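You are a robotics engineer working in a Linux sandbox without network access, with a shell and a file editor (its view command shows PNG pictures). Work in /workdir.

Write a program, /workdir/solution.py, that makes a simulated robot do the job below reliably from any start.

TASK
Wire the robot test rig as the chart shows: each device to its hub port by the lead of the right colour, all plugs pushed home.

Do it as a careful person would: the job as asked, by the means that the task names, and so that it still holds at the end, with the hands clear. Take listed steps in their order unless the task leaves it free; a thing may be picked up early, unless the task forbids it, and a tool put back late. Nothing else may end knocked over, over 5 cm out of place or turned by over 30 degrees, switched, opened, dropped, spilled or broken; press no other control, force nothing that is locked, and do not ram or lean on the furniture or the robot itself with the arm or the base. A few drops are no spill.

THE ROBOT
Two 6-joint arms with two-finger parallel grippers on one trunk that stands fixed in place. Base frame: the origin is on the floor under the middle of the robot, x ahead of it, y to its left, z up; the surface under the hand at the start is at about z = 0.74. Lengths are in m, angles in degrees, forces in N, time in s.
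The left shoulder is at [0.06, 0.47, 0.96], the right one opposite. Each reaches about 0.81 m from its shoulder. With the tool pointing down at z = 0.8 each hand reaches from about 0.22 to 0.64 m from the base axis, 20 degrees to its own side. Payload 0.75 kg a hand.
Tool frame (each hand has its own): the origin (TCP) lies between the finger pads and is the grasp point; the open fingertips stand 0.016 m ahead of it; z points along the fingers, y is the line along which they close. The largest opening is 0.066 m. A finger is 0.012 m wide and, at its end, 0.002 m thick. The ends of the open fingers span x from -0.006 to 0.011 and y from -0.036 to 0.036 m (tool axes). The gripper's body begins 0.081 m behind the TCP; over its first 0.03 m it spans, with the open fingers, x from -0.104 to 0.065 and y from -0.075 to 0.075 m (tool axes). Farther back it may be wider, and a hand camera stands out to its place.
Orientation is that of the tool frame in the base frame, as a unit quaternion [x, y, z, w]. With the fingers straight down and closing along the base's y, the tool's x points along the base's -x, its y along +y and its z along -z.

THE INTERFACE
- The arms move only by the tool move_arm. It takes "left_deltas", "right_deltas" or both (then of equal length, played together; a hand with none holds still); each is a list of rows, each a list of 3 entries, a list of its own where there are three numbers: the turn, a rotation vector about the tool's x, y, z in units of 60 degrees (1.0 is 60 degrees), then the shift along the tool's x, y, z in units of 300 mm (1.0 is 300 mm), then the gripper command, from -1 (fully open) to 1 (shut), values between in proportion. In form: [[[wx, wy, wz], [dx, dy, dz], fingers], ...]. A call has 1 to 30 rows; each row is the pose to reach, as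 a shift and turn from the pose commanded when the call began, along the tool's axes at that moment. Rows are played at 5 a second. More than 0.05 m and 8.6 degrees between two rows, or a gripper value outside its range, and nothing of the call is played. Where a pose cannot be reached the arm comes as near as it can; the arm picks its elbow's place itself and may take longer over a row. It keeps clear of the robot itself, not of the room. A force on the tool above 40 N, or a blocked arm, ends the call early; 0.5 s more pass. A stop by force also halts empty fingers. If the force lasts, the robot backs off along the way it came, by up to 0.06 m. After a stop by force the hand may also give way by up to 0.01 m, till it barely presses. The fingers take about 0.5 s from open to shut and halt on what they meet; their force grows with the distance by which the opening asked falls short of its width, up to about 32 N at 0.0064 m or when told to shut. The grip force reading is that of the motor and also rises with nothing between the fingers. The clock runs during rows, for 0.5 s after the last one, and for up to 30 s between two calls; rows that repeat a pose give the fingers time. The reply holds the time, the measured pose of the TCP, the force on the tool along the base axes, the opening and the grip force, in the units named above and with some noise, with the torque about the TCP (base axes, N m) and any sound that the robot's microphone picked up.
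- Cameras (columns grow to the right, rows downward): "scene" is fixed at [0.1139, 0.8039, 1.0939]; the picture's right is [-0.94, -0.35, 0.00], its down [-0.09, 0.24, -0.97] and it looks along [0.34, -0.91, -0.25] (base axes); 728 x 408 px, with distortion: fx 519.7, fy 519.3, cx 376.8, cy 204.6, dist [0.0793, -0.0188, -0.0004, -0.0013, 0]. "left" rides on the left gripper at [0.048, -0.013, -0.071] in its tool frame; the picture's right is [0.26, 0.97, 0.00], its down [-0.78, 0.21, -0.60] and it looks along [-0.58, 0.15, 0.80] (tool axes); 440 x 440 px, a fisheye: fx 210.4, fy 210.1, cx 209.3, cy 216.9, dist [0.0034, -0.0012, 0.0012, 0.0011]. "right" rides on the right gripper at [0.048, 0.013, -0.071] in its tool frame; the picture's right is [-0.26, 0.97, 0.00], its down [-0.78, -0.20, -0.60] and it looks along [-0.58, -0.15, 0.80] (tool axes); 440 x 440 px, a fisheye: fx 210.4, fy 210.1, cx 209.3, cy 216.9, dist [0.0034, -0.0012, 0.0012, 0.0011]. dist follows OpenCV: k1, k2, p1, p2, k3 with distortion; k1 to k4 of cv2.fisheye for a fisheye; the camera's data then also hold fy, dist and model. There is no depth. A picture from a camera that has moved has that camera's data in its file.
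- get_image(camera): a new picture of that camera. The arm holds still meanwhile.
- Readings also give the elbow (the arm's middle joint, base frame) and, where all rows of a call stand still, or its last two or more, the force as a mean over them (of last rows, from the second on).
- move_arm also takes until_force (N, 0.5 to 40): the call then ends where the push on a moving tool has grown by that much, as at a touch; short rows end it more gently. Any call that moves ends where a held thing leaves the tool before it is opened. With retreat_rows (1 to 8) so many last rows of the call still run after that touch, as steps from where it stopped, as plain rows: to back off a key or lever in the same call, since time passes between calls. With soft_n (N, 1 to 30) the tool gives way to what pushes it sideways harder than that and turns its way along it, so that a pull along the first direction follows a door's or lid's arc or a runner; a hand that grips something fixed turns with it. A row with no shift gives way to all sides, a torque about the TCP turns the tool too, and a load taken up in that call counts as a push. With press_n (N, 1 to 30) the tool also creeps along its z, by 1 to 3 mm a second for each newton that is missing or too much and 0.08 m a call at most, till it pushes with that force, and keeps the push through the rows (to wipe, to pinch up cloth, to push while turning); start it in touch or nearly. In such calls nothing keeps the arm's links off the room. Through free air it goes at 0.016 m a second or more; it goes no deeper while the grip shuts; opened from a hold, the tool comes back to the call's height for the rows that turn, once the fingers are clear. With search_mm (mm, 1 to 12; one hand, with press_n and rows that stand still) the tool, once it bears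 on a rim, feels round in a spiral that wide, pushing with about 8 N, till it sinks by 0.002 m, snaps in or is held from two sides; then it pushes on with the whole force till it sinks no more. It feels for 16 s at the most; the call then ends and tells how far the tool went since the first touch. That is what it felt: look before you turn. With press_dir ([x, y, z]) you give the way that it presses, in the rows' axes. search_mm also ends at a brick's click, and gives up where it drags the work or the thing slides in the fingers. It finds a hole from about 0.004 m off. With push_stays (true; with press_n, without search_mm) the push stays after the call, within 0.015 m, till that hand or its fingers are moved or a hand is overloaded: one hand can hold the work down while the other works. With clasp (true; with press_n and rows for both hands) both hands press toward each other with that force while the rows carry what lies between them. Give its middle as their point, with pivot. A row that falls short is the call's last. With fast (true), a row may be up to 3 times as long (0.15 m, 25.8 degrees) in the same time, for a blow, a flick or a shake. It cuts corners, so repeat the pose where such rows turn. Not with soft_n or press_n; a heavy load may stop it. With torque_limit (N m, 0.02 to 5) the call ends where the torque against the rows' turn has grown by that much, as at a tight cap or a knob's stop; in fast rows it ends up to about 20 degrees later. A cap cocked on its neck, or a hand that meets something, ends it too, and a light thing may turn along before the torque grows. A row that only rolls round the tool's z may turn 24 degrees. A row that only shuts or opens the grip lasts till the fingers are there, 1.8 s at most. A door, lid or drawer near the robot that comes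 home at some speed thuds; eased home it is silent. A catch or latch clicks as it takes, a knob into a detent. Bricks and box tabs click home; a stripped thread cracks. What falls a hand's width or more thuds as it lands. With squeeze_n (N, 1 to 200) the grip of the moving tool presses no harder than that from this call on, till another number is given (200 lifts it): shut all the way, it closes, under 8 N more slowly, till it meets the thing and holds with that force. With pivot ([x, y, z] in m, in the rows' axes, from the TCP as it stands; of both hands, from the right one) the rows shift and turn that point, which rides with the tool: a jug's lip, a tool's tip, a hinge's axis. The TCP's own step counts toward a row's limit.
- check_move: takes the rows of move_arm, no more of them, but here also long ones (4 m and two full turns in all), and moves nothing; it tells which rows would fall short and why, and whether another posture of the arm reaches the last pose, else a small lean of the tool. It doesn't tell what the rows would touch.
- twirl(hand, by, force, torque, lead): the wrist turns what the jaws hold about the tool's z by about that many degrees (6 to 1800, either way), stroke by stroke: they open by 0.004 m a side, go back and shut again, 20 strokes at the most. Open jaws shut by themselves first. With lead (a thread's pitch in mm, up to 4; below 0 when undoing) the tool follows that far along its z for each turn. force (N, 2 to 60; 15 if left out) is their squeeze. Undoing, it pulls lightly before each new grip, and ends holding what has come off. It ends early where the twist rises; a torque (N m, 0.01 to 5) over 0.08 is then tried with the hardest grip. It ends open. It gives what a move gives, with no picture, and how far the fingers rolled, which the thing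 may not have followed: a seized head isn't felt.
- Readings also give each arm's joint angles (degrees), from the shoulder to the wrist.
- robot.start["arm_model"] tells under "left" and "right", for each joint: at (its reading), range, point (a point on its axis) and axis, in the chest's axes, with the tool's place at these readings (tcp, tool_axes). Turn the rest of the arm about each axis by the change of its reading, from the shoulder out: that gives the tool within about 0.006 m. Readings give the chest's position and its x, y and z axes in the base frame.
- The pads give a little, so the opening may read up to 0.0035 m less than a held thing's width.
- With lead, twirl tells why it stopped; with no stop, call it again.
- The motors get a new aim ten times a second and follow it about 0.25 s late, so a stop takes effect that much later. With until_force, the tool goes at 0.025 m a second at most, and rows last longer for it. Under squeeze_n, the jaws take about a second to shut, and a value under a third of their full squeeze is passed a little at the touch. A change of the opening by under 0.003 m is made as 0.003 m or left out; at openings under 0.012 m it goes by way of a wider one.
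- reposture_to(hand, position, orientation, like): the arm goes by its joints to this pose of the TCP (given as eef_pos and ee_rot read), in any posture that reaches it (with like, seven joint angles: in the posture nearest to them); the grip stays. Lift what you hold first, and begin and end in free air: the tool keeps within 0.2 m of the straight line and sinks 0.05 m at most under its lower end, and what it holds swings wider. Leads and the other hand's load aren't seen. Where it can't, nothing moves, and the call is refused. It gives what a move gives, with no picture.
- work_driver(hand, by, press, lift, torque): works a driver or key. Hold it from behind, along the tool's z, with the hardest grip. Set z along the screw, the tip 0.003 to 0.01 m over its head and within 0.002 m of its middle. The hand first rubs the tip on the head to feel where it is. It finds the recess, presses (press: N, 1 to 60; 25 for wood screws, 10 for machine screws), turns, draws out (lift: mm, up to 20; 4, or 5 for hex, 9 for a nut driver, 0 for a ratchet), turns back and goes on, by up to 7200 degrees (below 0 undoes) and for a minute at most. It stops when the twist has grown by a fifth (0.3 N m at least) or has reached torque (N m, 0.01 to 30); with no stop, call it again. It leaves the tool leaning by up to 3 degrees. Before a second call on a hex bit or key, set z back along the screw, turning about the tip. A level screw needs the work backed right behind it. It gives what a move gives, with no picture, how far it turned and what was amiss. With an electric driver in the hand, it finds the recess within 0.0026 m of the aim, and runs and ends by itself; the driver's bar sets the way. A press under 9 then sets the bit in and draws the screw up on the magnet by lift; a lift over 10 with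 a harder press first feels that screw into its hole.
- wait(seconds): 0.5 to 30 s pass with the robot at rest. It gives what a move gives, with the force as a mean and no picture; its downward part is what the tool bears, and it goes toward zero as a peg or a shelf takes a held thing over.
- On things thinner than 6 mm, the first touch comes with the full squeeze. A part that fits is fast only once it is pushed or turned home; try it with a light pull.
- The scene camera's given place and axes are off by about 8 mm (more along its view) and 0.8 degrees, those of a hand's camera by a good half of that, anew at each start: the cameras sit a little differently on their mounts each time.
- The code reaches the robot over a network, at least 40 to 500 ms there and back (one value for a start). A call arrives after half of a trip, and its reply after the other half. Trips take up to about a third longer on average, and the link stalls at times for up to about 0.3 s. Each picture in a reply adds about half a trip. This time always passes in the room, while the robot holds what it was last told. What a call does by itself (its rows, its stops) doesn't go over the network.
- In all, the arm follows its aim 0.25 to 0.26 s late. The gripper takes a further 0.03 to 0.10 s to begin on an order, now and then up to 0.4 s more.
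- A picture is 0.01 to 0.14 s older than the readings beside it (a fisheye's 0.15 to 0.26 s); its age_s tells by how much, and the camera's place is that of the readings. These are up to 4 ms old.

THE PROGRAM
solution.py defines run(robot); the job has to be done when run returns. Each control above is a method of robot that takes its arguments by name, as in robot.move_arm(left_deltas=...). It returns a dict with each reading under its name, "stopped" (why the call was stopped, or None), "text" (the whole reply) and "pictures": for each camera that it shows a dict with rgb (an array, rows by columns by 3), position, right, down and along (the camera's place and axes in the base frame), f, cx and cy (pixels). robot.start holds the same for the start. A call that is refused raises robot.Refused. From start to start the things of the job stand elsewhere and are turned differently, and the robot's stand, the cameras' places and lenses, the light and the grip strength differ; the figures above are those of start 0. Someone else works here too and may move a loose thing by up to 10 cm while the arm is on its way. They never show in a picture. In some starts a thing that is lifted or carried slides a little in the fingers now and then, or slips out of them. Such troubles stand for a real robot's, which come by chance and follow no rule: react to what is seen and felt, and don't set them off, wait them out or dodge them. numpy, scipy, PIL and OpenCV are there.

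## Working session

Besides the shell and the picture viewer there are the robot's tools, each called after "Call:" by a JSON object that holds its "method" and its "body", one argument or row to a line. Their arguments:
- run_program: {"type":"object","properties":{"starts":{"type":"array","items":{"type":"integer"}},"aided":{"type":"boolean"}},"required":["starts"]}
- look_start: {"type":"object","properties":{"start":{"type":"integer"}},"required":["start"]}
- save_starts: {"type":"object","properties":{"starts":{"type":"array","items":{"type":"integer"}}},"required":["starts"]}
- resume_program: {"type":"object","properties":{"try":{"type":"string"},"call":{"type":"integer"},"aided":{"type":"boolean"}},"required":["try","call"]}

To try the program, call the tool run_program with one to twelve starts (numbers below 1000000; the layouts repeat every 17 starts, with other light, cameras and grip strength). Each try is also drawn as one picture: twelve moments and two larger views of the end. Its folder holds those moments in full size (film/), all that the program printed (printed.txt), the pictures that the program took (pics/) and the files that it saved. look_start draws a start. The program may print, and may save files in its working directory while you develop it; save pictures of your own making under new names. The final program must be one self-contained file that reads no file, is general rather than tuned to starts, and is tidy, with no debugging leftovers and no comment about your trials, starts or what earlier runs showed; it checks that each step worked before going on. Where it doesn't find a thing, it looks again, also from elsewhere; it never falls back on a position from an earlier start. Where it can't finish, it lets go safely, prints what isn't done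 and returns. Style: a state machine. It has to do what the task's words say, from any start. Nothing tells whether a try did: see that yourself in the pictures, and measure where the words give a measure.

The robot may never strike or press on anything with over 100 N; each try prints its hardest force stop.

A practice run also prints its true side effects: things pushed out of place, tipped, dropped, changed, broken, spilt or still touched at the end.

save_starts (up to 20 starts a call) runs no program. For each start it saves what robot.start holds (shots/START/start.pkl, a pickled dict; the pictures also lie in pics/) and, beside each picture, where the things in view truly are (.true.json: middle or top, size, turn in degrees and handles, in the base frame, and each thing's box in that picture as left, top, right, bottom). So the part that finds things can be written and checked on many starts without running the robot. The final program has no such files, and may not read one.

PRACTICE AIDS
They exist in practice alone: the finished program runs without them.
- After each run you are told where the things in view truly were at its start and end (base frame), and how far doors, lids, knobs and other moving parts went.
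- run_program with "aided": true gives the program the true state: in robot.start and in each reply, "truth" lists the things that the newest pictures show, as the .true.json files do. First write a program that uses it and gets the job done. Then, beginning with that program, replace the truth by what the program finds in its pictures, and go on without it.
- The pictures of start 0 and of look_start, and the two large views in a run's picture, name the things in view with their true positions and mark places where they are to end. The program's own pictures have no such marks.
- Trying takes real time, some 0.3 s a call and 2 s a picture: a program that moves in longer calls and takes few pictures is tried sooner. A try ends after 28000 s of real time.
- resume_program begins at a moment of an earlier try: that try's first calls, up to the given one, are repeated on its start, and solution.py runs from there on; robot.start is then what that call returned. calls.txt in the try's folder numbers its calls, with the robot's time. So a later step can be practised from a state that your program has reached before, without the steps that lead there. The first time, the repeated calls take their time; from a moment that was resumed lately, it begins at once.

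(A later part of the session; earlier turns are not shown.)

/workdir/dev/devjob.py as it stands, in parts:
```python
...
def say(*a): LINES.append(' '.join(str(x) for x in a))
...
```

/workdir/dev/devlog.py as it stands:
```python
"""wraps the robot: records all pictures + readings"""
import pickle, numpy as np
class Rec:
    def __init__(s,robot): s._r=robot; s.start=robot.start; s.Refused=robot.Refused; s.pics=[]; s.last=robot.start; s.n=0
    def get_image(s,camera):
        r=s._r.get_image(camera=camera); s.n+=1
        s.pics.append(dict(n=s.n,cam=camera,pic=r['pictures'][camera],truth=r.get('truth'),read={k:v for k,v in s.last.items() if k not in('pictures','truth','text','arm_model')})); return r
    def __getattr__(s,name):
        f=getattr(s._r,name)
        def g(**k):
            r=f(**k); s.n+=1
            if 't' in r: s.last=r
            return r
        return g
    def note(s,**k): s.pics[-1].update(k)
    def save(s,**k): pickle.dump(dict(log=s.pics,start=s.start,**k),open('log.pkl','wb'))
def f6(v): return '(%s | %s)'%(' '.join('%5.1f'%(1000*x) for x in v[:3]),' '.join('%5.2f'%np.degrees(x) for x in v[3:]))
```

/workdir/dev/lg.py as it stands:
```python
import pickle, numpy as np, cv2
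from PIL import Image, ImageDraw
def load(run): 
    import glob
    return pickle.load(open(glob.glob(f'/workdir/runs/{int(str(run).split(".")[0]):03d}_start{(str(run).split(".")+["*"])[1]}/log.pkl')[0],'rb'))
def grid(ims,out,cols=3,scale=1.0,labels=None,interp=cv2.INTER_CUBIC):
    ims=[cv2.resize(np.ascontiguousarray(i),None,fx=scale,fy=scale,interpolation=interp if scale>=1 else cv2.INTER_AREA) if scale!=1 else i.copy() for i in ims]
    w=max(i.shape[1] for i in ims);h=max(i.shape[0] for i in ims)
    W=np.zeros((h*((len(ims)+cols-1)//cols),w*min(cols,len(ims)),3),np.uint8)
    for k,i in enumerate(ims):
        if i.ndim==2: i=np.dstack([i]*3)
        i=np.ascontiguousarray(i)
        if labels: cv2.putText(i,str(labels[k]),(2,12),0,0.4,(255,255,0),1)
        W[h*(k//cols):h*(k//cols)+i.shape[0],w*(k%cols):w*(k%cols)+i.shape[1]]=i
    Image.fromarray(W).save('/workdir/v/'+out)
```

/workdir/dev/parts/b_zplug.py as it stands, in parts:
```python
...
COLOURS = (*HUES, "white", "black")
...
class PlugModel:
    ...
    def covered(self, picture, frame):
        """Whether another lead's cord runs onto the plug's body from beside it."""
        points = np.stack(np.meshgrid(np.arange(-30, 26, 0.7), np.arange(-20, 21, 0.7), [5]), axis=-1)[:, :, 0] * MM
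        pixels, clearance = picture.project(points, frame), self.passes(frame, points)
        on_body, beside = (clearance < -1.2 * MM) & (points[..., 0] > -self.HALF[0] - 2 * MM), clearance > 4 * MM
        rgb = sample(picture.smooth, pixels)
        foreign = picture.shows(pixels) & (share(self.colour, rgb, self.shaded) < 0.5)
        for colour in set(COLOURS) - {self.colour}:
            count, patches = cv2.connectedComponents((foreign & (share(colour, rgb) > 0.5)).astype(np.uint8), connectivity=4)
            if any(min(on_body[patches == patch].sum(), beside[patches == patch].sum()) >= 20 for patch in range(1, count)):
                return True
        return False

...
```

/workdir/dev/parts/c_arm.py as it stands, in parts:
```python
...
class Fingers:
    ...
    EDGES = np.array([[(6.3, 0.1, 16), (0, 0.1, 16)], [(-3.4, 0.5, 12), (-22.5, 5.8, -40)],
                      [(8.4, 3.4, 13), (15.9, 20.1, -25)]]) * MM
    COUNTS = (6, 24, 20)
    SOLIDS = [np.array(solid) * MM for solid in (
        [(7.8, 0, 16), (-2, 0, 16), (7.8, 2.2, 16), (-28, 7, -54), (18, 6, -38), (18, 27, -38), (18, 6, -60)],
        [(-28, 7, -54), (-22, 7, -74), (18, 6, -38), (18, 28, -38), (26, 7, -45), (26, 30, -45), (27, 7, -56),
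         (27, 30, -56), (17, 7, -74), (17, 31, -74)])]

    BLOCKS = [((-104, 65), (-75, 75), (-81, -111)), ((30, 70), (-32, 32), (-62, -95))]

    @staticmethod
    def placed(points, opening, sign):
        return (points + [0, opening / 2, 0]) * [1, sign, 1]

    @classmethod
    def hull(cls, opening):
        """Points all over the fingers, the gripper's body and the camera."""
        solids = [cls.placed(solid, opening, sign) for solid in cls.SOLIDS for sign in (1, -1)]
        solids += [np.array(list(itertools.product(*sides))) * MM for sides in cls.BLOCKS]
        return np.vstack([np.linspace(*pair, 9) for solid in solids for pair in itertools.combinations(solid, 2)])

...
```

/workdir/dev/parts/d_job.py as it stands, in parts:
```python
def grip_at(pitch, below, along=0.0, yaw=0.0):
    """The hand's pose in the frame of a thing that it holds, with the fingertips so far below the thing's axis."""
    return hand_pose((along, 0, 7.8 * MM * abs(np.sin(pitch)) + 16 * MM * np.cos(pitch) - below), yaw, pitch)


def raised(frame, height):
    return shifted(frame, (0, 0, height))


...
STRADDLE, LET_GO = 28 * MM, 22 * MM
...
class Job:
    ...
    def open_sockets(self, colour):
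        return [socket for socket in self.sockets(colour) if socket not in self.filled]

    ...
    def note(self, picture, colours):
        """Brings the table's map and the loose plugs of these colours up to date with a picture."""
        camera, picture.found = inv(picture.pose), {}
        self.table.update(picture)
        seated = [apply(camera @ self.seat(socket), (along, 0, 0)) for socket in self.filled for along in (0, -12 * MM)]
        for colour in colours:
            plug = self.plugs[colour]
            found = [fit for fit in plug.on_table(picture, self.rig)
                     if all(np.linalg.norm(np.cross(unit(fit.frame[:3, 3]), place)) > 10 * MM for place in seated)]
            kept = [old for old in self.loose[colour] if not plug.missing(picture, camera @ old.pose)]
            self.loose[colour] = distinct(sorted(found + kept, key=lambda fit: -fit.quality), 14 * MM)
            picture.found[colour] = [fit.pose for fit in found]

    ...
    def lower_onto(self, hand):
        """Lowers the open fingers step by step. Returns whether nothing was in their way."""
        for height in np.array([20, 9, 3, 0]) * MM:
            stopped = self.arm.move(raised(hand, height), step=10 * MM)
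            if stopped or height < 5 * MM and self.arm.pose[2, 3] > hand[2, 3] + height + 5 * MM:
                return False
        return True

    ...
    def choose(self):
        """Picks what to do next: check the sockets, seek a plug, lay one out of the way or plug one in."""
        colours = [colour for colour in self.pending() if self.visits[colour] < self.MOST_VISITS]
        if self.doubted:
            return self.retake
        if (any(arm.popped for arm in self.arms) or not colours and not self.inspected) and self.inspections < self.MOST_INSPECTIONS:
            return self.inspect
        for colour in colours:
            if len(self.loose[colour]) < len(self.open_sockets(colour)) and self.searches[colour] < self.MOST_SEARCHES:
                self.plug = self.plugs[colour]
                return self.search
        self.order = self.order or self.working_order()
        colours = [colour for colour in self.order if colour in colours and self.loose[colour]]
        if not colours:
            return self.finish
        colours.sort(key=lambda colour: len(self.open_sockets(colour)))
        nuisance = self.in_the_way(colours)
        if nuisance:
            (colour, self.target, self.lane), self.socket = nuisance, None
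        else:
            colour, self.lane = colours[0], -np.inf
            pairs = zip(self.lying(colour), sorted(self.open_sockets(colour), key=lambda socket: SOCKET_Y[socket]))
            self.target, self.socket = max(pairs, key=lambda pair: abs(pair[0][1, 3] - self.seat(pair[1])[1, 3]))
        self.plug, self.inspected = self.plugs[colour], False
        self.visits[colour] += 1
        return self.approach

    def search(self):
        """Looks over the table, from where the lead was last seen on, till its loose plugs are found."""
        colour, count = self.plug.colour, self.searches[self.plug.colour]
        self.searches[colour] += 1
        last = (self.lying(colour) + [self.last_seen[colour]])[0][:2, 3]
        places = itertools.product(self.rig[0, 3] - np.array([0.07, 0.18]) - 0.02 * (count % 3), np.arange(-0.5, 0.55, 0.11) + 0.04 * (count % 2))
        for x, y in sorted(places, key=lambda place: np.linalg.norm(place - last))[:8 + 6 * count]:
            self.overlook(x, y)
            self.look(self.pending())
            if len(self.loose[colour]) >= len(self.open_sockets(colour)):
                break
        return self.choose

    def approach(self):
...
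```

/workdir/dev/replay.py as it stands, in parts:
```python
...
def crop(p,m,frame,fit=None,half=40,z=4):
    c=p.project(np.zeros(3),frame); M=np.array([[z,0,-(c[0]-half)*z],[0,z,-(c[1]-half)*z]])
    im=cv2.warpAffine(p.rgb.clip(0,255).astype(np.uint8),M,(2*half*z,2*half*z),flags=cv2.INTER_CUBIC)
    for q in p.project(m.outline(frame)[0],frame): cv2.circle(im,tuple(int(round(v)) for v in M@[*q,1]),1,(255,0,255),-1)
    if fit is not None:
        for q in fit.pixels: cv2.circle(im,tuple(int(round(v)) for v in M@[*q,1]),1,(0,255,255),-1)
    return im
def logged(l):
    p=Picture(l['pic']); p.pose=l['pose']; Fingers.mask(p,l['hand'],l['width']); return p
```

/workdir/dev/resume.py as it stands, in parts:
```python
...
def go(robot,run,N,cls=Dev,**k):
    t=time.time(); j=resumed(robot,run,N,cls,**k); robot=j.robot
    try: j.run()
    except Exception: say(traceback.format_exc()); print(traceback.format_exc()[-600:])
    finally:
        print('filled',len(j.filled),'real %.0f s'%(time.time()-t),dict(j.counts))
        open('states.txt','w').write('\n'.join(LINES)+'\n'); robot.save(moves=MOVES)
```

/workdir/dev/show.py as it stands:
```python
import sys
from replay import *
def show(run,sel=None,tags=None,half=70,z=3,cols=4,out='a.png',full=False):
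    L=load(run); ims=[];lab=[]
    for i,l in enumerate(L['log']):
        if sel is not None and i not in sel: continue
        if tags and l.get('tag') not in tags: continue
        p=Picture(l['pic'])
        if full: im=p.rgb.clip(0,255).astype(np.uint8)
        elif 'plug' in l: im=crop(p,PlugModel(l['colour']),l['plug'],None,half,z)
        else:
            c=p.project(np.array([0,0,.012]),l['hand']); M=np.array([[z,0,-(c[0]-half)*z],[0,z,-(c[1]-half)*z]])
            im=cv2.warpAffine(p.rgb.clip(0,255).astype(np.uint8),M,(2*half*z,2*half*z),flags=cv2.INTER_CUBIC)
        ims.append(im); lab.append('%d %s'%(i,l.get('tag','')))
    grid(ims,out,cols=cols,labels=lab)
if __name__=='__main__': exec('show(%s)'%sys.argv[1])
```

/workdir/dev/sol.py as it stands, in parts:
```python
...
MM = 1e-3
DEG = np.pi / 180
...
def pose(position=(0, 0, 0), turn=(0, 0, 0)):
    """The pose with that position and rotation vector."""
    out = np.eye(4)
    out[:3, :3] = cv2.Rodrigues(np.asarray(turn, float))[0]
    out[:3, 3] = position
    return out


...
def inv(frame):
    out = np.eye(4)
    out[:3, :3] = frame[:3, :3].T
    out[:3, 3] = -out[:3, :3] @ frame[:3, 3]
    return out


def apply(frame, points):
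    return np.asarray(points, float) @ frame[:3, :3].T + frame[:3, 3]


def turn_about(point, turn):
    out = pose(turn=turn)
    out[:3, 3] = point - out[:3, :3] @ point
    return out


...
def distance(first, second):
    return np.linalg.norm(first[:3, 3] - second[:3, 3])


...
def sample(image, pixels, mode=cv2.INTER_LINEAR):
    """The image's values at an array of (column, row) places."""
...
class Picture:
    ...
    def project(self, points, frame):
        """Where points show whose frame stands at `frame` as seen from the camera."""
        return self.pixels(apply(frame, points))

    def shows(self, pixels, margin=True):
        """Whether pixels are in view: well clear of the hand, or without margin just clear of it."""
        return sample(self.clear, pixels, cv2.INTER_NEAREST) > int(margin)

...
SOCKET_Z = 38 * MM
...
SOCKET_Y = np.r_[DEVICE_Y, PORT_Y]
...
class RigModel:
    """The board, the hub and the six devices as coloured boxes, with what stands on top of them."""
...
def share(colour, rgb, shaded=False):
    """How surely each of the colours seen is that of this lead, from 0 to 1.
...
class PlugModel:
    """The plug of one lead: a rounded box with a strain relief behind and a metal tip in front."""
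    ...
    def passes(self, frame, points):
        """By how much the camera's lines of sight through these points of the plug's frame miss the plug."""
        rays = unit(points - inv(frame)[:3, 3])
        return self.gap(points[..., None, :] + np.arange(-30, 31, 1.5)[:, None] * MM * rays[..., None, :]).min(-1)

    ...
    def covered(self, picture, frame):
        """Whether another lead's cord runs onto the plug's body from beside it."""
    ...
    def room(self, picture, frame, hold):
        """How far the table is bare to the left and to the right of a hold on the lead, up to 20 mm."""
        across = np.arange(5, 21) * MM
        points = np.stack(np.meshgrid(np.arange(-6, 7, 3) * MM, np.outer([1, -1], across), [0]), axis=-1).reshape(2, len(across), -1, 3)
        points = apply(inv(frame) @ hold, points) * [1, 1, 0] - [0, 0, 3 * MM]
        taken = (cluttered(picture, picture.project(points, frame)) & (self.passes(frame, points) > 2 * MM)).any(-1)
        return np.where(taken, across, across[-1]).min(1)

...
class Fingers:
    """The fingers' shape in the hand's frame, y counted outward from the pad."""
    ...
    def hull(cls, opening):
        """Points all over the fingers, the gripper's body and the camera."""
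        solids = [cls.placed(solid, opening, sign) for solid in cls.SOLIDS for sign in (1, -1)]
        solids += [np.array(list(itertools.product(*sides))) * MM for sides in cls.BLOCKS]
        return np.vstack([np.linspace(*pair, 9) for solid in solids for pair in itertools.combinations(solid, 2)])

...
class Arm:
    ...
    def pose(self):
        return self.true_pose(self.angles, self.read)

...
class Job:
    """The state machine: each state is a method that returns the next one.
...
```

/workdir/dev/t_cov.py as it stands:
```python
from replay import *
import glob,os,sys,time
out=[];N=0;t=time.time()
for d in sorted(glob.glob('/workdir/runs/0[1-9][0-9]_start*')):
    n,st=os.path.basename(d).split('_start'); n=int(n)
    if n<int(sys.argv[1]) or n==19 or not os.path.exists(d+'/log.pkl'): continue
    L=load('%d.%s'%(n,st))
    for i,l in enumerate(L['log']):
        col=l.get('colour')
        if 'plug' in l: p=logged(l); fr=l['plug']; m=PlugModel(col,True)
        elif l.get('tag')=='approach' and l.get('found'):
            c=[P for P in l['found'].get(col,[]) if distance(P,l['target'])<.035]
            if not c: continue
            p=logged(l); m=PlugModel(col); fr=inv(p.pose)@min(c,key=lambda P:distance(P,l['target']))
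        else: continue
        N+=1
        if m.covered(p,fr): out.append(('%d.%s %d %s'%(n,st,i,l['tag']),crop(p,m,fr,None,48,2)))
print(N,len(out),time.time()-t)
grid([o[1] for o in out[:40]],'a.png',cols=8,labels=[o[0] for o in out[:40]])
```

View /workdir/v/a.png

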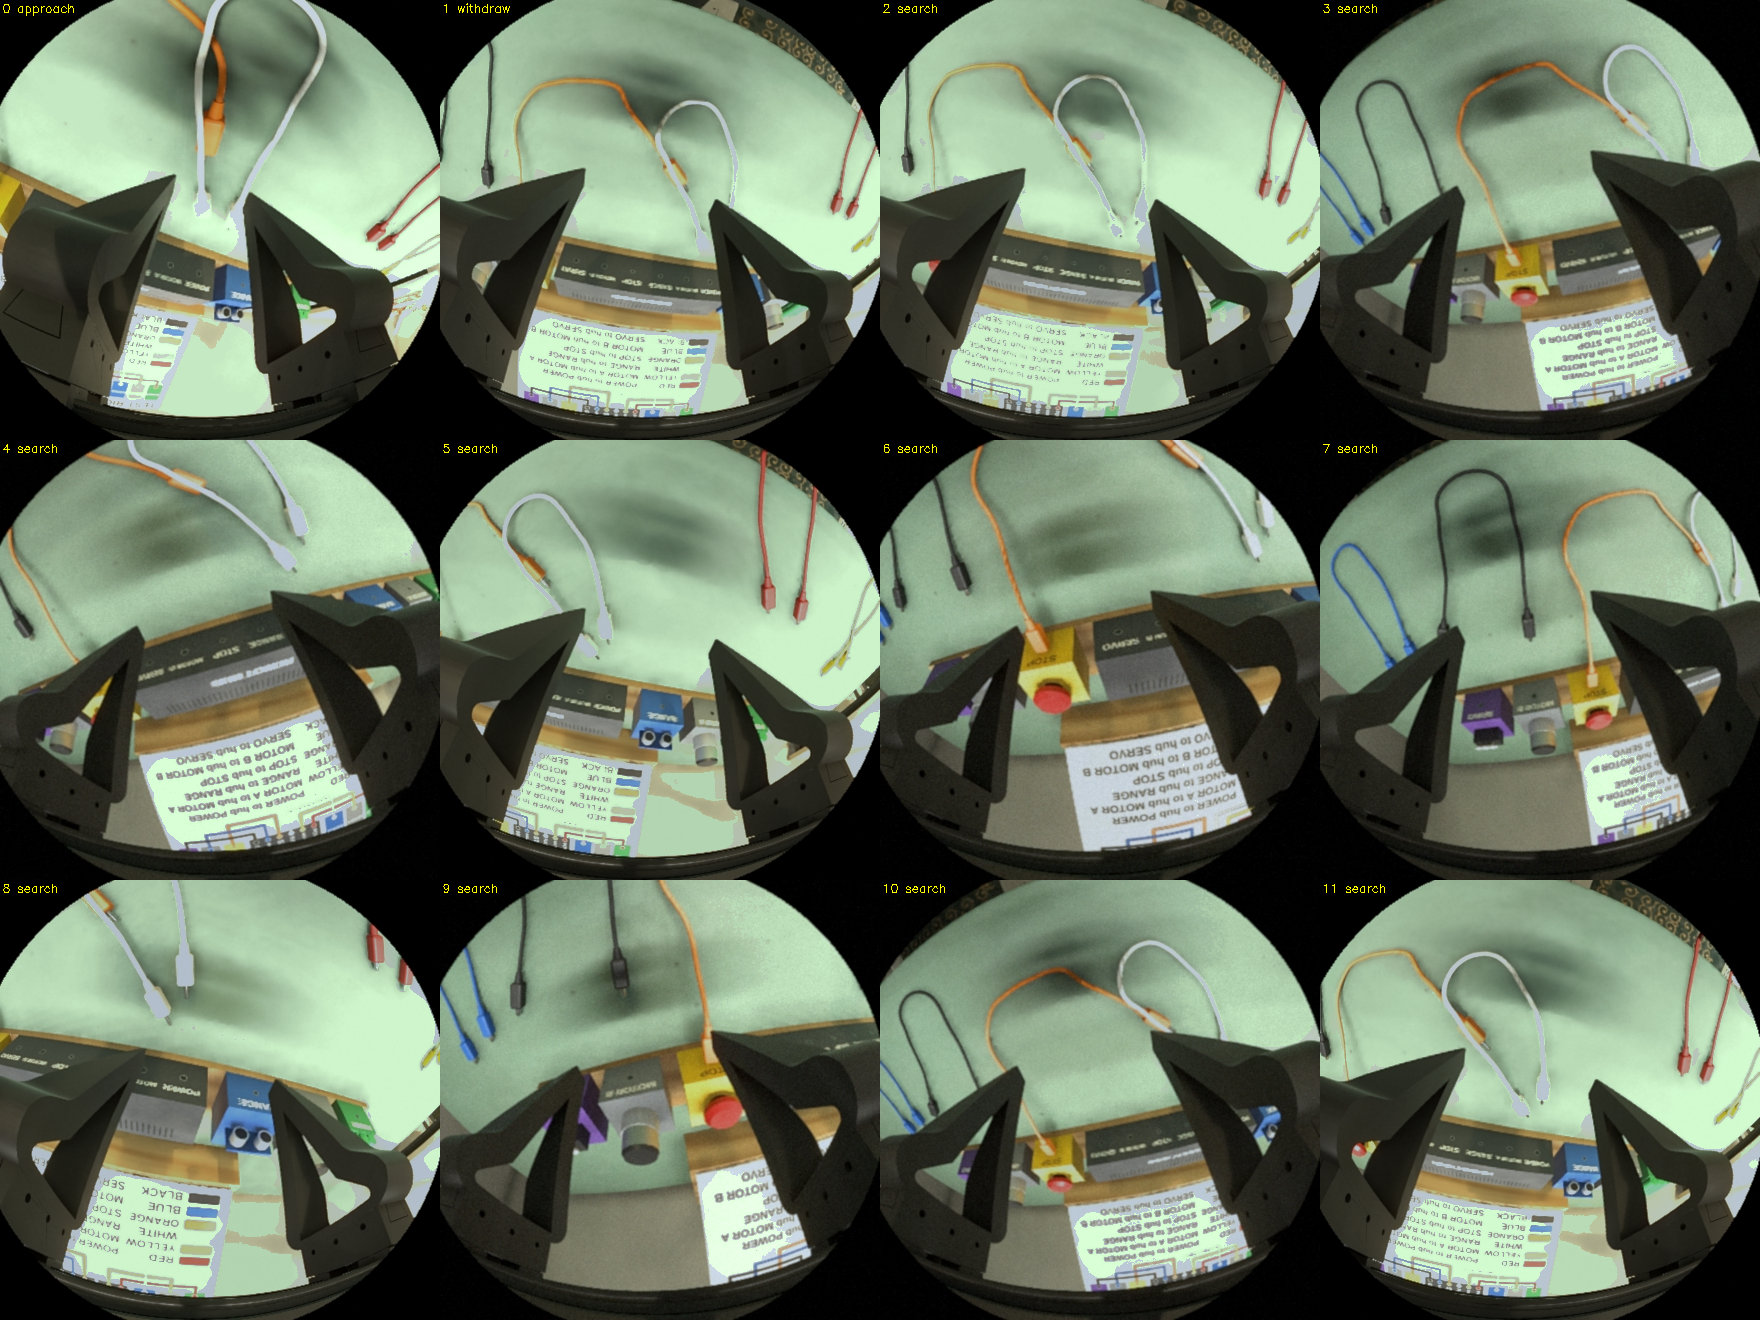

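```bash
cd /workdir/dev; python3 show.py "'22.29',[13,14,15,19,21,24,49,84],full=True,cols=4"; cat > t_hull.py <<'E'
from replay import *
L=load('22.29'); np.set_printoptions(precision=1,suppress=True,linewidth=200)
rig=L['log'][49]['rig']; M=RigModel(); boxes=np.vstack([M.BOXES,M.TOPPINGS,Job.CHART])
for m in L['moves']:
    if 500<=m['call']<=513:
        pts=apply(inv(rig)@m['pose'],Fingers.hull(m['width']))[:,None]
        d=np.maximum(boxes[:,:3]-pts,pts-boxes[:,3:]).max(-1); i,b=np.unravel_index(d.argmin(),d.shape)
        print(m['call'],m['state'],m['pose'][:3,3]*1000,m['force'],m['torque'],'clear %.1f'%(d.min()*1000),'box',b,'hull pt',Fingers.hull(m['width'])[i]*1000,pts[i,0]*1000)
E
python3 t_hull.py
```

```text
501 grasp [464.  182.7 790.9] [-7.6  1.2  9.6] [-0.1 -0.3 -0.1] clear 8.2 box 1 hull pt [-15.  -16.9 -19. ] [ -8.2 125.5  73.7]
502 grasp [461.7 179.5 780.2] [-11.9   0.4  17. ] [-0.3 -0.8 -0.3] clear 9.8 box 1 hull pt [-18.3 -17.5 -27.8] [ -9.8 122.5  72.4]
503 grasp [460.1 179.5 775.5] [-23.1   2.5  22.5] [-0.4 -1.3 -0.4] clear 10.2 box 1 hull pt [-21.5 -18.1 -36.5] [-10.2 122.3  76.8]
504 withdraw [460.1 179.3 775.4] [-22.4   3.5  22.6] [-0.4 -1.4 -0.4] clear 10.3 box 1 hull pt [-21.5 -18.  -36.5] [-10.3 122.3  76.7]
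505 withdraw [461.4 194.4 817.1] [-0.7  0.1 -3.1] [-0.1 -0.1 -0. ] clear 13.0 box 1 hull pt [ -8.5 -15.6  -1.5] [-12.8 137.   80.7]
506 withdraw [461.4 193.5 864.9] [-1.  -0.1 -3. ] [-0.  -0.1  0. ] clear 35.1 box 10 hull pt [-5.2 33.8  7.2] [-23.1 176.5 118.6]
508 approach [463.6 190.3 812.3] [1.1 0.1 1.6] [0.1 0.1 0.1] clear 8.1 box 1 hull pt [ -8.5 -19.7  -1.5] [ -8.1 129.5  76.4]
510 grasp [463.1 183.7 788.3] [-6.4  3.7  6.3] [-0.  -0.1  0. ] clear 9.0 box 1 hull pt [-15.  -17.1 -19. ] [ -9.  126.   70.9]
511 grasp [460.9 181.2 779.3] [-10.5  -0.9  14.4] [-0.2 -0.7 -0.2] clear 10.4 box 1 hull pt [-18.3 -17.7 -27.8] [-10.4 123.8  71.3]
512 grasp [459.4 180.  776.2] [-6.8  3.9  4.7] [-0.5 -0.5  0. ] clear 10.6 box 1 hull pt [-21.5 -18.4 -36.5] [-10.6 122.7  77.5]
513 withdraw [457.9 180.4 776.1] [-3.   3.3  0.2] [-0.1 -0.1 -0.1] clear 11.6 box 1 hull pt [-21.5 -19.  -36.5] [-11.6 122.5  77.3]
```

View /workdir/v/a.png

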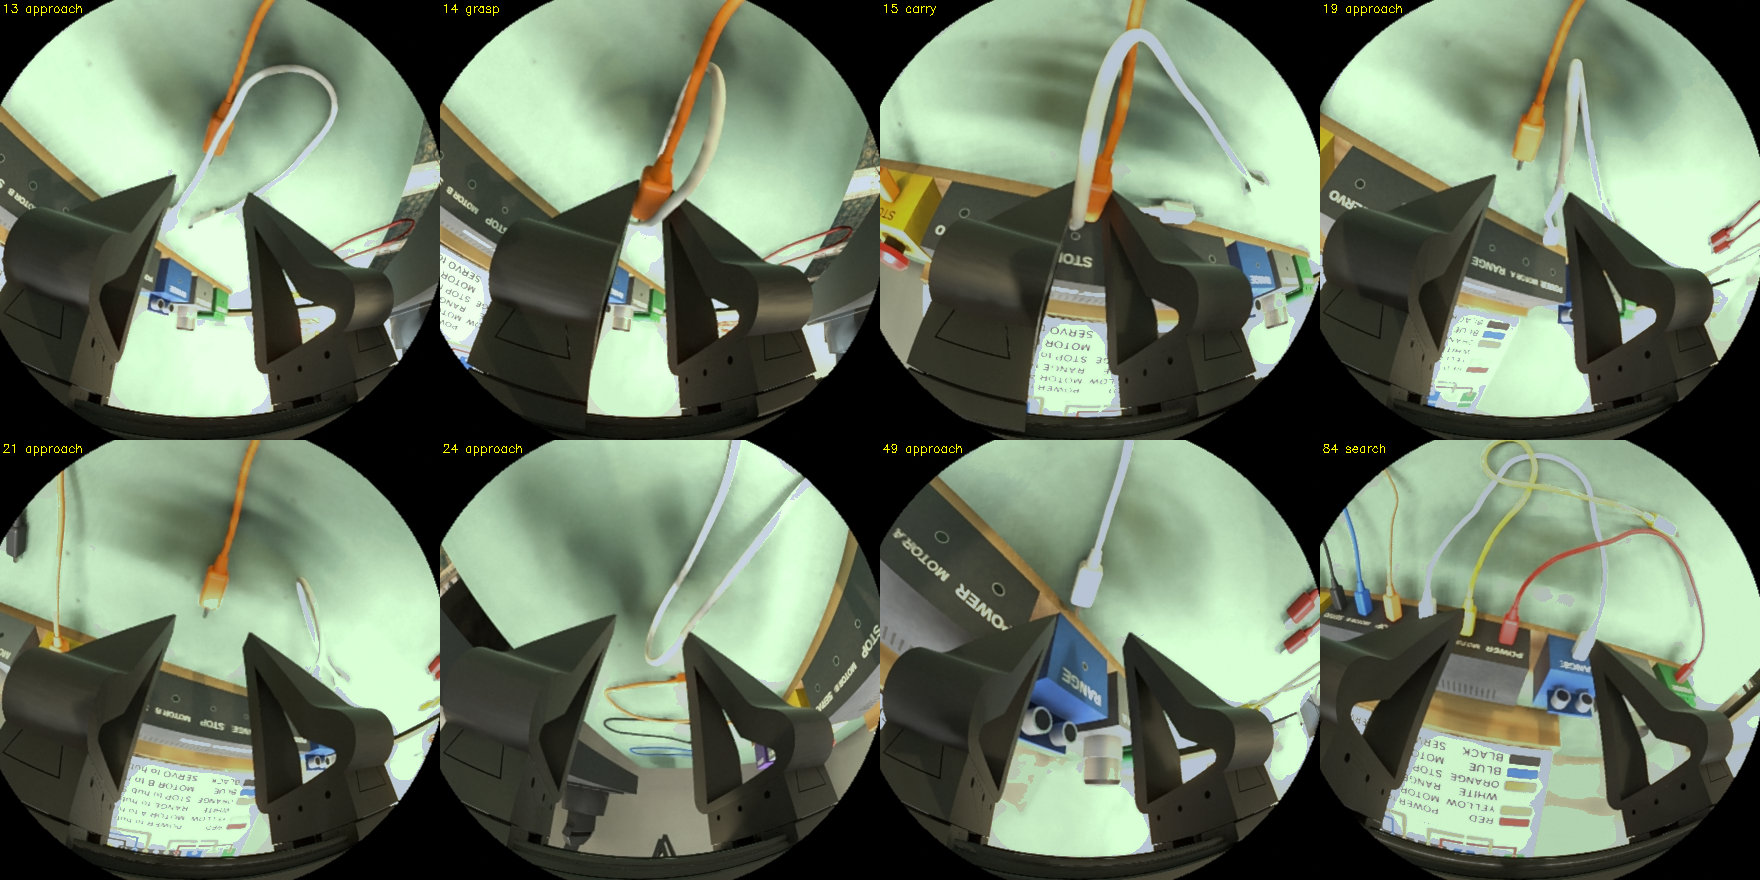

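```bash
cd /workdir/dev; cat > t_c2.py <<'E'
from replay import *
import sys
L=load(sys.argv[1]); ims=[]
for i in map(int,sys.argv[2:]):
    l=L['log'][i]; p=logged(l); col=l['colour']
    if 'plug' in l: fr=l['plug']; m=PlugModel(col,True)
    else: m=PlugModel(col); fr=inv(p.pose)@min(l['found'][col],key=lambda P:distance(P,l['target']))
    points = np.stack(np.meshgrid(np.arange(-30, 26, 0.7), np.arange(-20, 21, 0.7), [5]), axis=-1)[:, :, 0] * MM
    px,c=p.project(points,fr),m.passes(fr,points); rgb=sample(p.smooth,px)
    ims+=[crop(p,m,fr,None,40,4),cv2.resize(np.vstack([rgb.clip(0,255),np.dstack([(c<-1.2*MM)*255,share('white',rgb)*255*p.shows(px),(c>4*MM)*255])]).astype(np.uint8),(320,320))]
    print(m.covered(p,fr),m.room(p,fr,fr@pose((-3*MM,0,0))))
grid(ims,'a.png',cols=4)
E
python3 t_c2.py 22.29 13 14
```

```text
False [0.02 0.02]
False [0.014 0.02 ]
```

View /workdir/v/a.png

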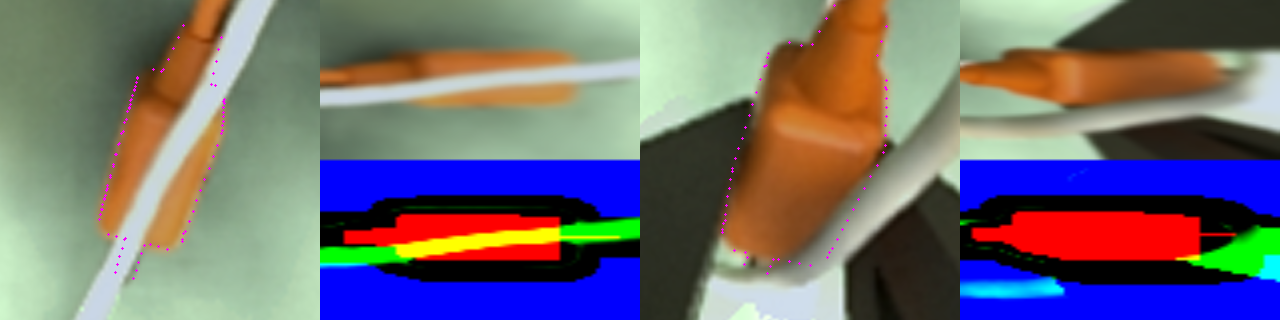

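```bash
cd /workdir/dev; python3 - <<'E'
p='parts/b_zplug.py'; s=open(p).read()
s=s.replace("np.arange(-30, 26, 0.7), np.arange(-20, 21, 0.7), [5]","np.arange(-42, 46, 0.7), np.arange(-18, 19, 0.7), [5]")
s=s.replace('''        foreign = picture.shows(pixels) & (share(self.colour, rgb, self.shaded) < 0.5)
        for colour in set(COLOURS) - {self.colour}:
            count, patches = cv2.connectedComponents((foreign & (share(colour, rgb) > 0.5)).astype(np.uint8), connectivity=4)
''','''        foreign = share(self.colour, rgb, self.shaded) < 0.5
        for colour in set(COLOURS) - {self.colour}:
            cord = foreign & (share(colour, rgb) > 0.5) & (picture.shows(pixels) | (colour != "black"))
            count, patches = cv2.connectedComponents(cord.astype(np.uint8), connectivity=4)
''')
open(p,'w').write(s)
p='parts/c_arm.py'; s=open(p).read()
s=s.replace('''
    BLOCKS = [''','''    FRONT = np.array([(-2, 2.2, 16), (-22, 27, -38), (-28, 30, -54), (-22, 31, -74)]) * MM
    BLOCKS = [''')
s=s.replace("solids = [cls.placed(solid, opening, sign) for solid in cls.SOLIDS for sign in (1, -1)]","solids = [cls.placed(solid, opening, sign) for solid in (*cls.SOLIDS, cls.FRONT) for sign in (1, -1)]")
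open(p,'w').write(s)
p='parts/d_job.py'; s=open(p).read()
s=s.replace('''            if stopped or height < 5 * MM and self.arm.pose[2, 3] > hand[2, 3] + height + 5 * MM:
''','''            if stopped or height < 10 * MM and distance(self.arm.pose, raised(hand, height)) > 5 * MM + height / 3:
''')
old=s[s.index("        for colour in colours:\n            if len(self.loose[colour]) <"):s.index("        self.order = self.order or")]
s=s.replace(old,'''        most = 2 if any(self.loose[colour] for colour in colours) else self.MOST_SEARCHES
        for colour in colours:
            if len(self.loose[colour]) < len(self.open_sockets(colour)) and self.searches[colour] < most:
                self.plug = self.plugs[colour]
                return self.search
''')
s=s.replace('''            if len(self.loose[colour]) >= len(self.open_sockets(colour)):
                break
''','''            if len(self.loose[colour]) >= len(self.open_sockets(colour)):
                self.searches[colour] = 0
                break
''')
open(p,'w').write(s)
E
sh build.sh; python3 t_hull.py | head -4; python3 t_cov.py 17
cat > t_clr.py <<'E'
from replay import *
# how the wider hull changes the clearance at the sockets
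M=RigModel()
for k in range(12):
    row=[]
    for pitch in (10,15,20,25,30,35):
        g=grip_at(pitch*DEG,5.5*MM,-3*MM); s=''
        for roll in (0,10,20,30):
            home=pose((-.013,SOCKET_Y[k],SOCKET_Z),(-np.sign(SOCKET_Y[k])*roll*DEG,0,0))@g
            pts=apply(home,Fingers.hull(LET_GO))[:,None]
            plugs=[np.array([-45,-7,-7,0,7,7])*MM+np.tile([0,SOCKET_Y[j],SOCKET_Z],2) for j in range(12) if j!=k]
            b=np.vstack([M.BOXES,M.TOPPINGS,Job.CHART,*plugs]); d=np.maximum(b[:,:3]-pts,pts-b[:,3:]).max(-1).min()
            s+='%3d'%(d*1000)
        row.append(s)
    if k in(0,1,2,6,7,8): print(k,' |'.join(row))
E
python3 t_clr.py
```

```text
501 grasp [464.  182.7 790.9] [-7.6  1.2  9.6] [-0.1 -0.3 -0.1] clear 1.6 box 1 hull pt [-12. -28. -11.] [ -1.6 116.4  65.4]
502 grasp [461.7 179.5 780.2] [-11.9   0.4  17. ] [-0.3 -0.8 -0.3] clear -0.4 box 1 hull pt [-17.  -34.  -24.5] [  0.4 109.5  69.3]
503 grasp [460.1 179.5 775.5] [-23.1   2.5  22.5] [-0.4 -1.3 -0.4] clear 1.2 box 1 hull pt [-17.  -33.7 -24.5] [ -1.2 109.4  64.2]
504 withdraw [460.1 179.3 775.4] [-22.4   3.5  22.6] [-0.4 -1.4 -0.4] clear 1.3 box 1 hull pt [-17.  -33.6 -24.5] [ -1.3 109.4  64.2]
1139 7 92.49386978149414
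0   5  4  4  3 |  6  6  6  5 |  8  8  8  8 |  7  7  7  7 |  6  6  6  6 |  5  5  5  5
1   5  4  1  0 |  6  6  5  4 |  8  8  8  8 |  7  7  7  7 |  6  6  6  6 |  5  5  5  5
2   5  4  4 -1 |  6  6  5  2 |  8  8  8  5 |  7  7  7  7 |  6  6  6  6 |  5  5  5  5
6   4  4  3  0 |  6  6  5  4 |  8  8  8  7 |  7  7  7  6 |  6  6  6  6 |  5  5  5  5
7   4  3  2 -1 |  6  5  2  0 |  8  6  2  0 |  7  5  3 -1 |  6  5  2 -2 |  5  5  0 -2
8   4  3  2  0 |  6  5  2  0 |  8  6  2  0 |  7  5  3 -1 |  6  5  2 -2 |  5  5  0 -2
```

View /workdir/v/a.png

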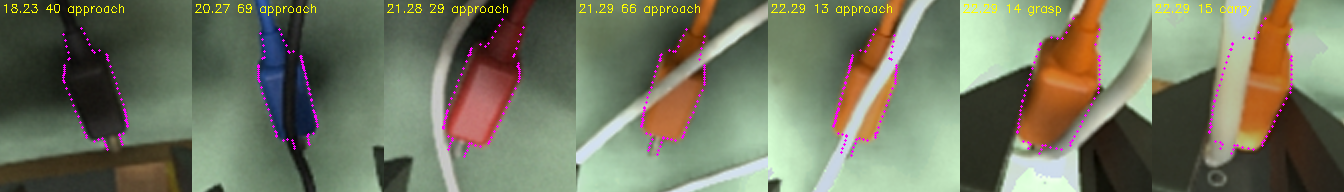

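```bash
cat > /workdir/solution.py <<'E'
import sys; sys.path.insert(0,'/workdir/dev')
from resume import *
Job.working_order=lambda s:['white','red','yellow']
def fin(s): return None
_rel=Job.release
def release(s): _rel(s); return None
Job.release=release
def run(robot): go(robot,'21.29',649)
E
```

```text
(no output)
```

Call:
{"method": "resume_program", "body": {
  "try": "021_start29",
  "call": 649,
  "aided": true
}}

```text
start 29: the program ran to its end; ended at 1297 s after 74 calls; force stops 1, the hardest at 40 N; side effects: none; picture: runs/023_start29/film.png
truly, at the start (base frame, m): red lead middle [0.255, 0.247, 0.743]; red plug middle [0.353, 0.295, 0.747], turned -81.0 degrees; red plug middle [0.363, 0.234, 0.747], turned -81.0 degrees; yellow lead middle [0.331, 0.372, 0.743]; yellow plug middle [0.439, 0.388, 0.747], turned -98.0 degrees; yellow plug middle [0.43, 0.327, 0.747], turned -98.0 degrees; white lead middle [0.316, 0.055, 0.744]; white plug middle [0.397, 0.129, 0.747], turned -64.0 degrees; white plug middle [0.426, 0.074, 0.747], turned -65.0 degrees; orange lead middle [0.251, -0.013, 0.743]; orange plug middle [0.336, 0.058, 0.747], turned -68.0 degrees; orange plug middle [0.361, 0.002, 0.747], turned -65.0 degrees; blue lead middle [0.302, -0.314, 0.743]; blue plug middle [0.381, -0.24, 0.747], turned -63.0 degrees; blue plug middle [0.409, -0.295, 0.747], turned -63.0 degrees; black lead middle [0.282, -0.069, 0.745]
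truly, at the end (base frame, m): red lead middle [0.21, 0.267, 0.743]; red plug middle [0.3, 0.341, 0.747], turned -61.0 degrees; red plug middle [0.304, 0.288, 0.747], turned -55.0 degrees; yellow lead middle [0.259, 0.481, 0.743]; yellow plug middle [0.366, 0.496, 0.747], turned -90.0 degrees; white lead middle [0.368, 0.051, 0.753]; white plug middle [0.477, 0.07, 0.778], turned -90.0 degrees; white plug middle [0.429, 0.111, 0.747], turned -34.0 degrees; orange lead middle [0.356, -0.06, 0.751]; orange plug middle [0.417, 0.065, 0.747], turned -52.0 degrees; orange plug middle [0.477, -0.125, 0.778], turned -90.0 degrees; blue lead middle [0.29, -0.362, 0.743]; blue plug middle [0.385, -0.348, 0.747], turned -104.0 degrees; blue plug middle [0.4, -0.401, 0.747], turned -99.0 degrees; black lead middle [0.286, -0.21, 0.743]; black plug middle [0.394, -0.188, 0.747], turned -95.0 degrees
filled 8 real 152 s {'choose': 3, 'search': 2, 'approach': 1, 'grasp': 1, 'carry': 1, 'enter': 1, 'push': 1, 'release': 1}
```

```bash
cut -c1-140 /workdir/runs/023_start29/states.txt | head -70
```

```text
choose [c649-649 p0--1] 
search [c649-665 p0-7] yellow
choose [c665-665 p8-7] 
      off [-22.9  11.2   4. ] [50. 27. 89. -7. 61. 49.]
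search [c665-695 p8-21] yellow
choose [c695-695 p22-21] white -> 8 lane -inf at [443.9 180.6] 33
approach [c695-698 p22-22] left pitch 15 roll 0 cost 1 at [442.5 179.7] 33 sock 8
      room [20. 20.] covered False
    hold True ( -2.5   0.0  -0.3 |  0.00  0.05  0.00) -> ( -3.7  -0.1   0.2 |  0.08 -0.45  0.08) 12.9 [(90,)]
grasp [c698-707 p23-23] width 12.9
    hold True ( -3.7  -0.1   0.2 |  0.08 -0.45  0.08) -> ( -3.0  -0.0   0.0 |  0.05  0.06 -0.52) 12.9 [(89,)]
carry [c707-709 p24-24] 
enter [c709-714 p25-24] [ 3.  -0.5 -0. ]
      tip [ 7.4 -0.5  0.1] [-8.7 -0.4  0.1] 12.9
      tip [ 9.7 -0.6 -0.2] [-20.6   6.8   1.3] 12.9
    ! 717 None snap [-22.1   3.4   0.5]
      tip [13.6 -0.5 -0.1] [-22.1   3.4   0.5] 12.9
      tip [13.8 -0.6 -0.2] [-27.4   6.3   2.7] 12.9
push [c714-718 p25-24] 
release [c718-723 p25-25] 
```

```bash
cat > /workdir/solution.py <<'E'
import sys; sys.path.insert(0,'/workdir/dev')
from devjob import *
import devjob
class Inj(Dev):
    k=0
    def carry(s):
        s.k+=1; a=[0,-7,0,-12,-5,-9][s.k%6]
        say('   inject',a)
        s.held=s.taken=s.taken@turn_about(PlugModel.HALF*[1,0,-1],(0,a*DEG,0))
        return super().carry()
def run(robot): devjob.run(robot,Inj)
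E
```

```text
(no output)
```

Call:
{"method": "run_program", "body": {
  "starts": [34,35],
  "aided": true
}}

```text
start 34: the program ran to its end; ended at 1088 s after 624 calls; force stops 0; side effects: none; picture: runs/024_start34/film.png
truly, at the start (base frame, m): red lead middle [0.261, 0.168, 0.744]; red plug middle [0.342, 0.242, 0.747], turned -62.0 degrees; red plug middle [0.367, 0.186, 0.747], turned -65.0 degrees; yellow lead middle [0.331, 0.235, 0.743]; yellow plug middle [0.414, 0.305, 0.747], turned -66.0 degrees; yellow plug middle [0.439, 0.249, 0.747], turned -67.0 degrees; white lead middle [0.261, 0.042, 0.744]; white plug middle [0.345, 0.111, 0.747], turned -66.0 degrees; white plug middle [0.372, 0.056, 0.747], turned -70.0 degrees; orange lead middle [0.261, -0.036, 0.743]; orange plug middle [0.371, -0.054, 0.747], turned -116.0 degrees; orange plug middle [0.344, -0.11, 0.747], turned -116.0 degrees; blue lead middle [0.284, -0.368, 0.743]; blue plug middle [0.374, -0.307, 0.747], turned -73.0 degrees; blue plug middle [0.393, -0.367, 0.747], turned -73.0 degrees; black lead middle [0.28, -0.184, 0.743]
truly, at the end (base frame, m): red lead middle [0.39, 0.213, 0.761]; red plug middle [0.474, 0.333, 0.778], turned -84.0 degrees; red plug middle [0.474, 0.1, 0.778], turned -91.0 degrees; yellow lead middle [0.383, 0.157, 0.762]; yellow plug middle [0.475, 0.255, 0.778], turned -90.0 degrees; yellow plug middle [0.475, 0.06, 0.778], turned -90.0 degrees; white lead middle [0.378, 0.097, 0.759]; white plug middle [0.477, 0.175, 0.778], turned -90.0 degrees; white plug middle [0.477, 0.02, 0.778], turned -90.0 degrees; orange lead middle [0.378, -0.098, 0.759]; orange plug middle [0.477, -0.02, 0.778], turned -89.0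 degrees; orange plug middle [0.477, -0.175, 0.778], turned -90.0 degrees; blue lead middle [0.382, -0.158, 0.762]; blue plug middle [0.474, -0.061, 0.778], turned -88.0 degrees; blue plug middle [0.475, -0.255, 0.778], turned -90.0 degrees; black lead middle [0.391, -0.216, 0.764]
filled 12 real 606 s t 1088.0 {'grasp': 22, 'set_down': 10, 'enter': 18, 'push': 18, 'straighten': 6, 'tug': 3, 'search': 1, 'inspect': 1} pops 0

start 35: the program ran to its end; ended at 1228 s after 744 calls; force stops 0; side effects: none; picture: runs/024_start35/film.png
truly, at the start (base frame, m): red lead middle [0.342, 0.104, 0.743]; red plug middle [0.418, 0.183, 0.747], turned -59.0 degrees; red plug middle [0.447, 0.128, 0.747], turned -62.0 degrees; yellow lead middle [0.338, 0.206, 0.743]; yellow plug middle [0.41, 0.288, 0.747], turned -58.0 degrees; yellow plug middle [0.443, 0.235, 0.747], turned -58.0 degrees; white lead middle [0.336, 0.009, 0.744]; white plug middle [0.448, 0.021, 0.747], turned -96.0 degrees; white plug middle [0.434, -0.039, 0.747], turned -100.0 degrees; orange lead middle [0.404, -0.047, 0.743]; orange plug middle [0.514, -0.056, 0.747], turned -111.0 degrees; orange plug middle [0.492, -0.114, 0.747], turned -111.0 degrees; blue lead middle [0.303, -0.412, 0.743]; blue plug middle [0.399, -0.361, 0.747], turned -79.0 degrees; blue plug middle [0.411, -0.422, 0.747], turned -79.0 degrees; black lead middle [0.35, -0.278, 0.743]
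truly, at the end (base frame, m): red lead middle [0.441, 0.17, 0.761]; red plug middle [0.525, 0.285, 0.778], turned -90.0 degrees; red plug middle [0.524, 0.051, 0.778], turned -93.0 degrees; yellow lead middle [0.432, 0.108, 0.761]; yellow plug middle [0.525, 0.205, 0.778], turned -89.0 degrees; yellow plug middle [0.524, 0.011, 0.778], turned -93.0 degrees; white lead middle [0.428, 0.048, 0.759]; white plug middle [0.527, 0.125, 0.778], turned -90.0 degrees; white plug middle [0.527, -0.03, 0.778], turned -91.0 degrees; orange lead middle [0.428, -0.148, 0.759]; orange plug middle [0.527, -0.07, 0.778], turned -89.0 degrees; orange plug middle [0.527, -0.225, 0.778], turned -90.0 degrees; blue lead middle [0.433, -0.207, 0.762]; blue plug middle [0.525, -0.11, 0.778], turned -90.0 degrees; blue plug middle [0.525, -0.305, 0.778], turned -90.0 degrees; black lead middle [0.441, -0.268, 0.762]
filled 12 real 698 s t 1228.3 {'grasp': 25, 'set_down': 13, 'tug': 3, 'search': 3, 'enter': 20, 'push': 20, 'straighten': 8, 'inspect': 2, 'retake': 1} pops 0
```

```bash
cd /workdir/runs; for d in 024_start34 024_start35; do grep "inject\|^enter\|^push\|^straighten\|snap\|hold False\|stopped\|^set_down" $d/states.txt | awk '/inject/{printf "\n%s %s:",$1,$2;next} /snap/{printf " SNAP";next} /^enter/{sub(/.*\] \[/,"[");printf " enter%s",$0;next} /hold False/{printf " holdFalse";next} {printf " %s",$1}'; done
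```

```text
 set_down set_down set_down set_down set_down set_down set_down
inject -7: enter[3.8 1.2 2.2] push straighten enter[2.9 0.1 0.8] SNAP push
inject 0: enter[ 3.9  0.4 -0. ] SNAP push
inject -12: enter[3.4 0.1 2.3] push straighten enter[3.2 0.1 1.3] SNAP push set_down
inject -5: enter[ 2.8 -0.1  0.8] SNAP push
inject -9: enter[ 2.5 -0.7  1.7] push straighten enter[ 2.7 -1.   0.5] SNAP push set_down
inject 0: enter[ 2.3 -0.3  0.4] SNAP push
inject -7: enter[ 3.2 -0.2  1.5] push straighten enter[3.5 0.  0. ] SNAP push
inject 0: enter[2.6 0.4 0.1] SNAP push
inject -12: enter[ 3.4 -0.1  1.2] push straighten enter[ 2.5  0.2 -0.2] SNAP push
inject -5: enter[3.3 0.2 0. ] SNAP push
inject -9: enter[ 3.  -0.7  2.2] push straighten enter[3.  1.1 0. ] SNAP push set_down
inject 0: enter[ 2.5  0.4 -0.3] SNAP push set_down set_down set_down set_down set_down set_down set_down set_down set_down set_down
inject -7: enter[3.5 0.3 1.4] push straighten enter[ 3.   0.2 -0.8] SNAP push
inject 0: enter[ 2.6 -0.1 -0.7] SNAP push
inject -12: enter[ 3.6 -0.6  1.9] push straighten enter[ 2.8 -0.6  0.1] SNAP push
inject -5: enter[3.  0.2 0.1] push straighten enter[ 2.6 -0.5  0.2] SNAP push
inject -9: enter[3.3 0.7 1.2] push straighten enter[ 3.1 -0.5 -0.3] SNAP push set_down
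inject 0: enter[ 2.7  0.1 -0.4] SNAP push
inject -7: enter[ 3.5 -0.1  1.9] push straighten enter[ 6.   0.4 -0.4] SNAP push
inject 0: enter[ 3.  -1.   0.3] SNAP push
inject -12: holdFalse set_down
inject -5: enter[ 3.5 -0.4  0.1] push straighten enter[ 2.3 -0.2  0.8] SNAP push
inject -9: enter[3.3 0.2 1.7] push straighten enter[2.6 0.7 0.5] SNAP push
inject 0: enter[ 2.5 -0.2  0.3] SNAP push set_down
inject -7: enter[ 2.5 -0.3  1.4] push straighten enter[ 3.4 -0.2 -0.3] SNAP push
```

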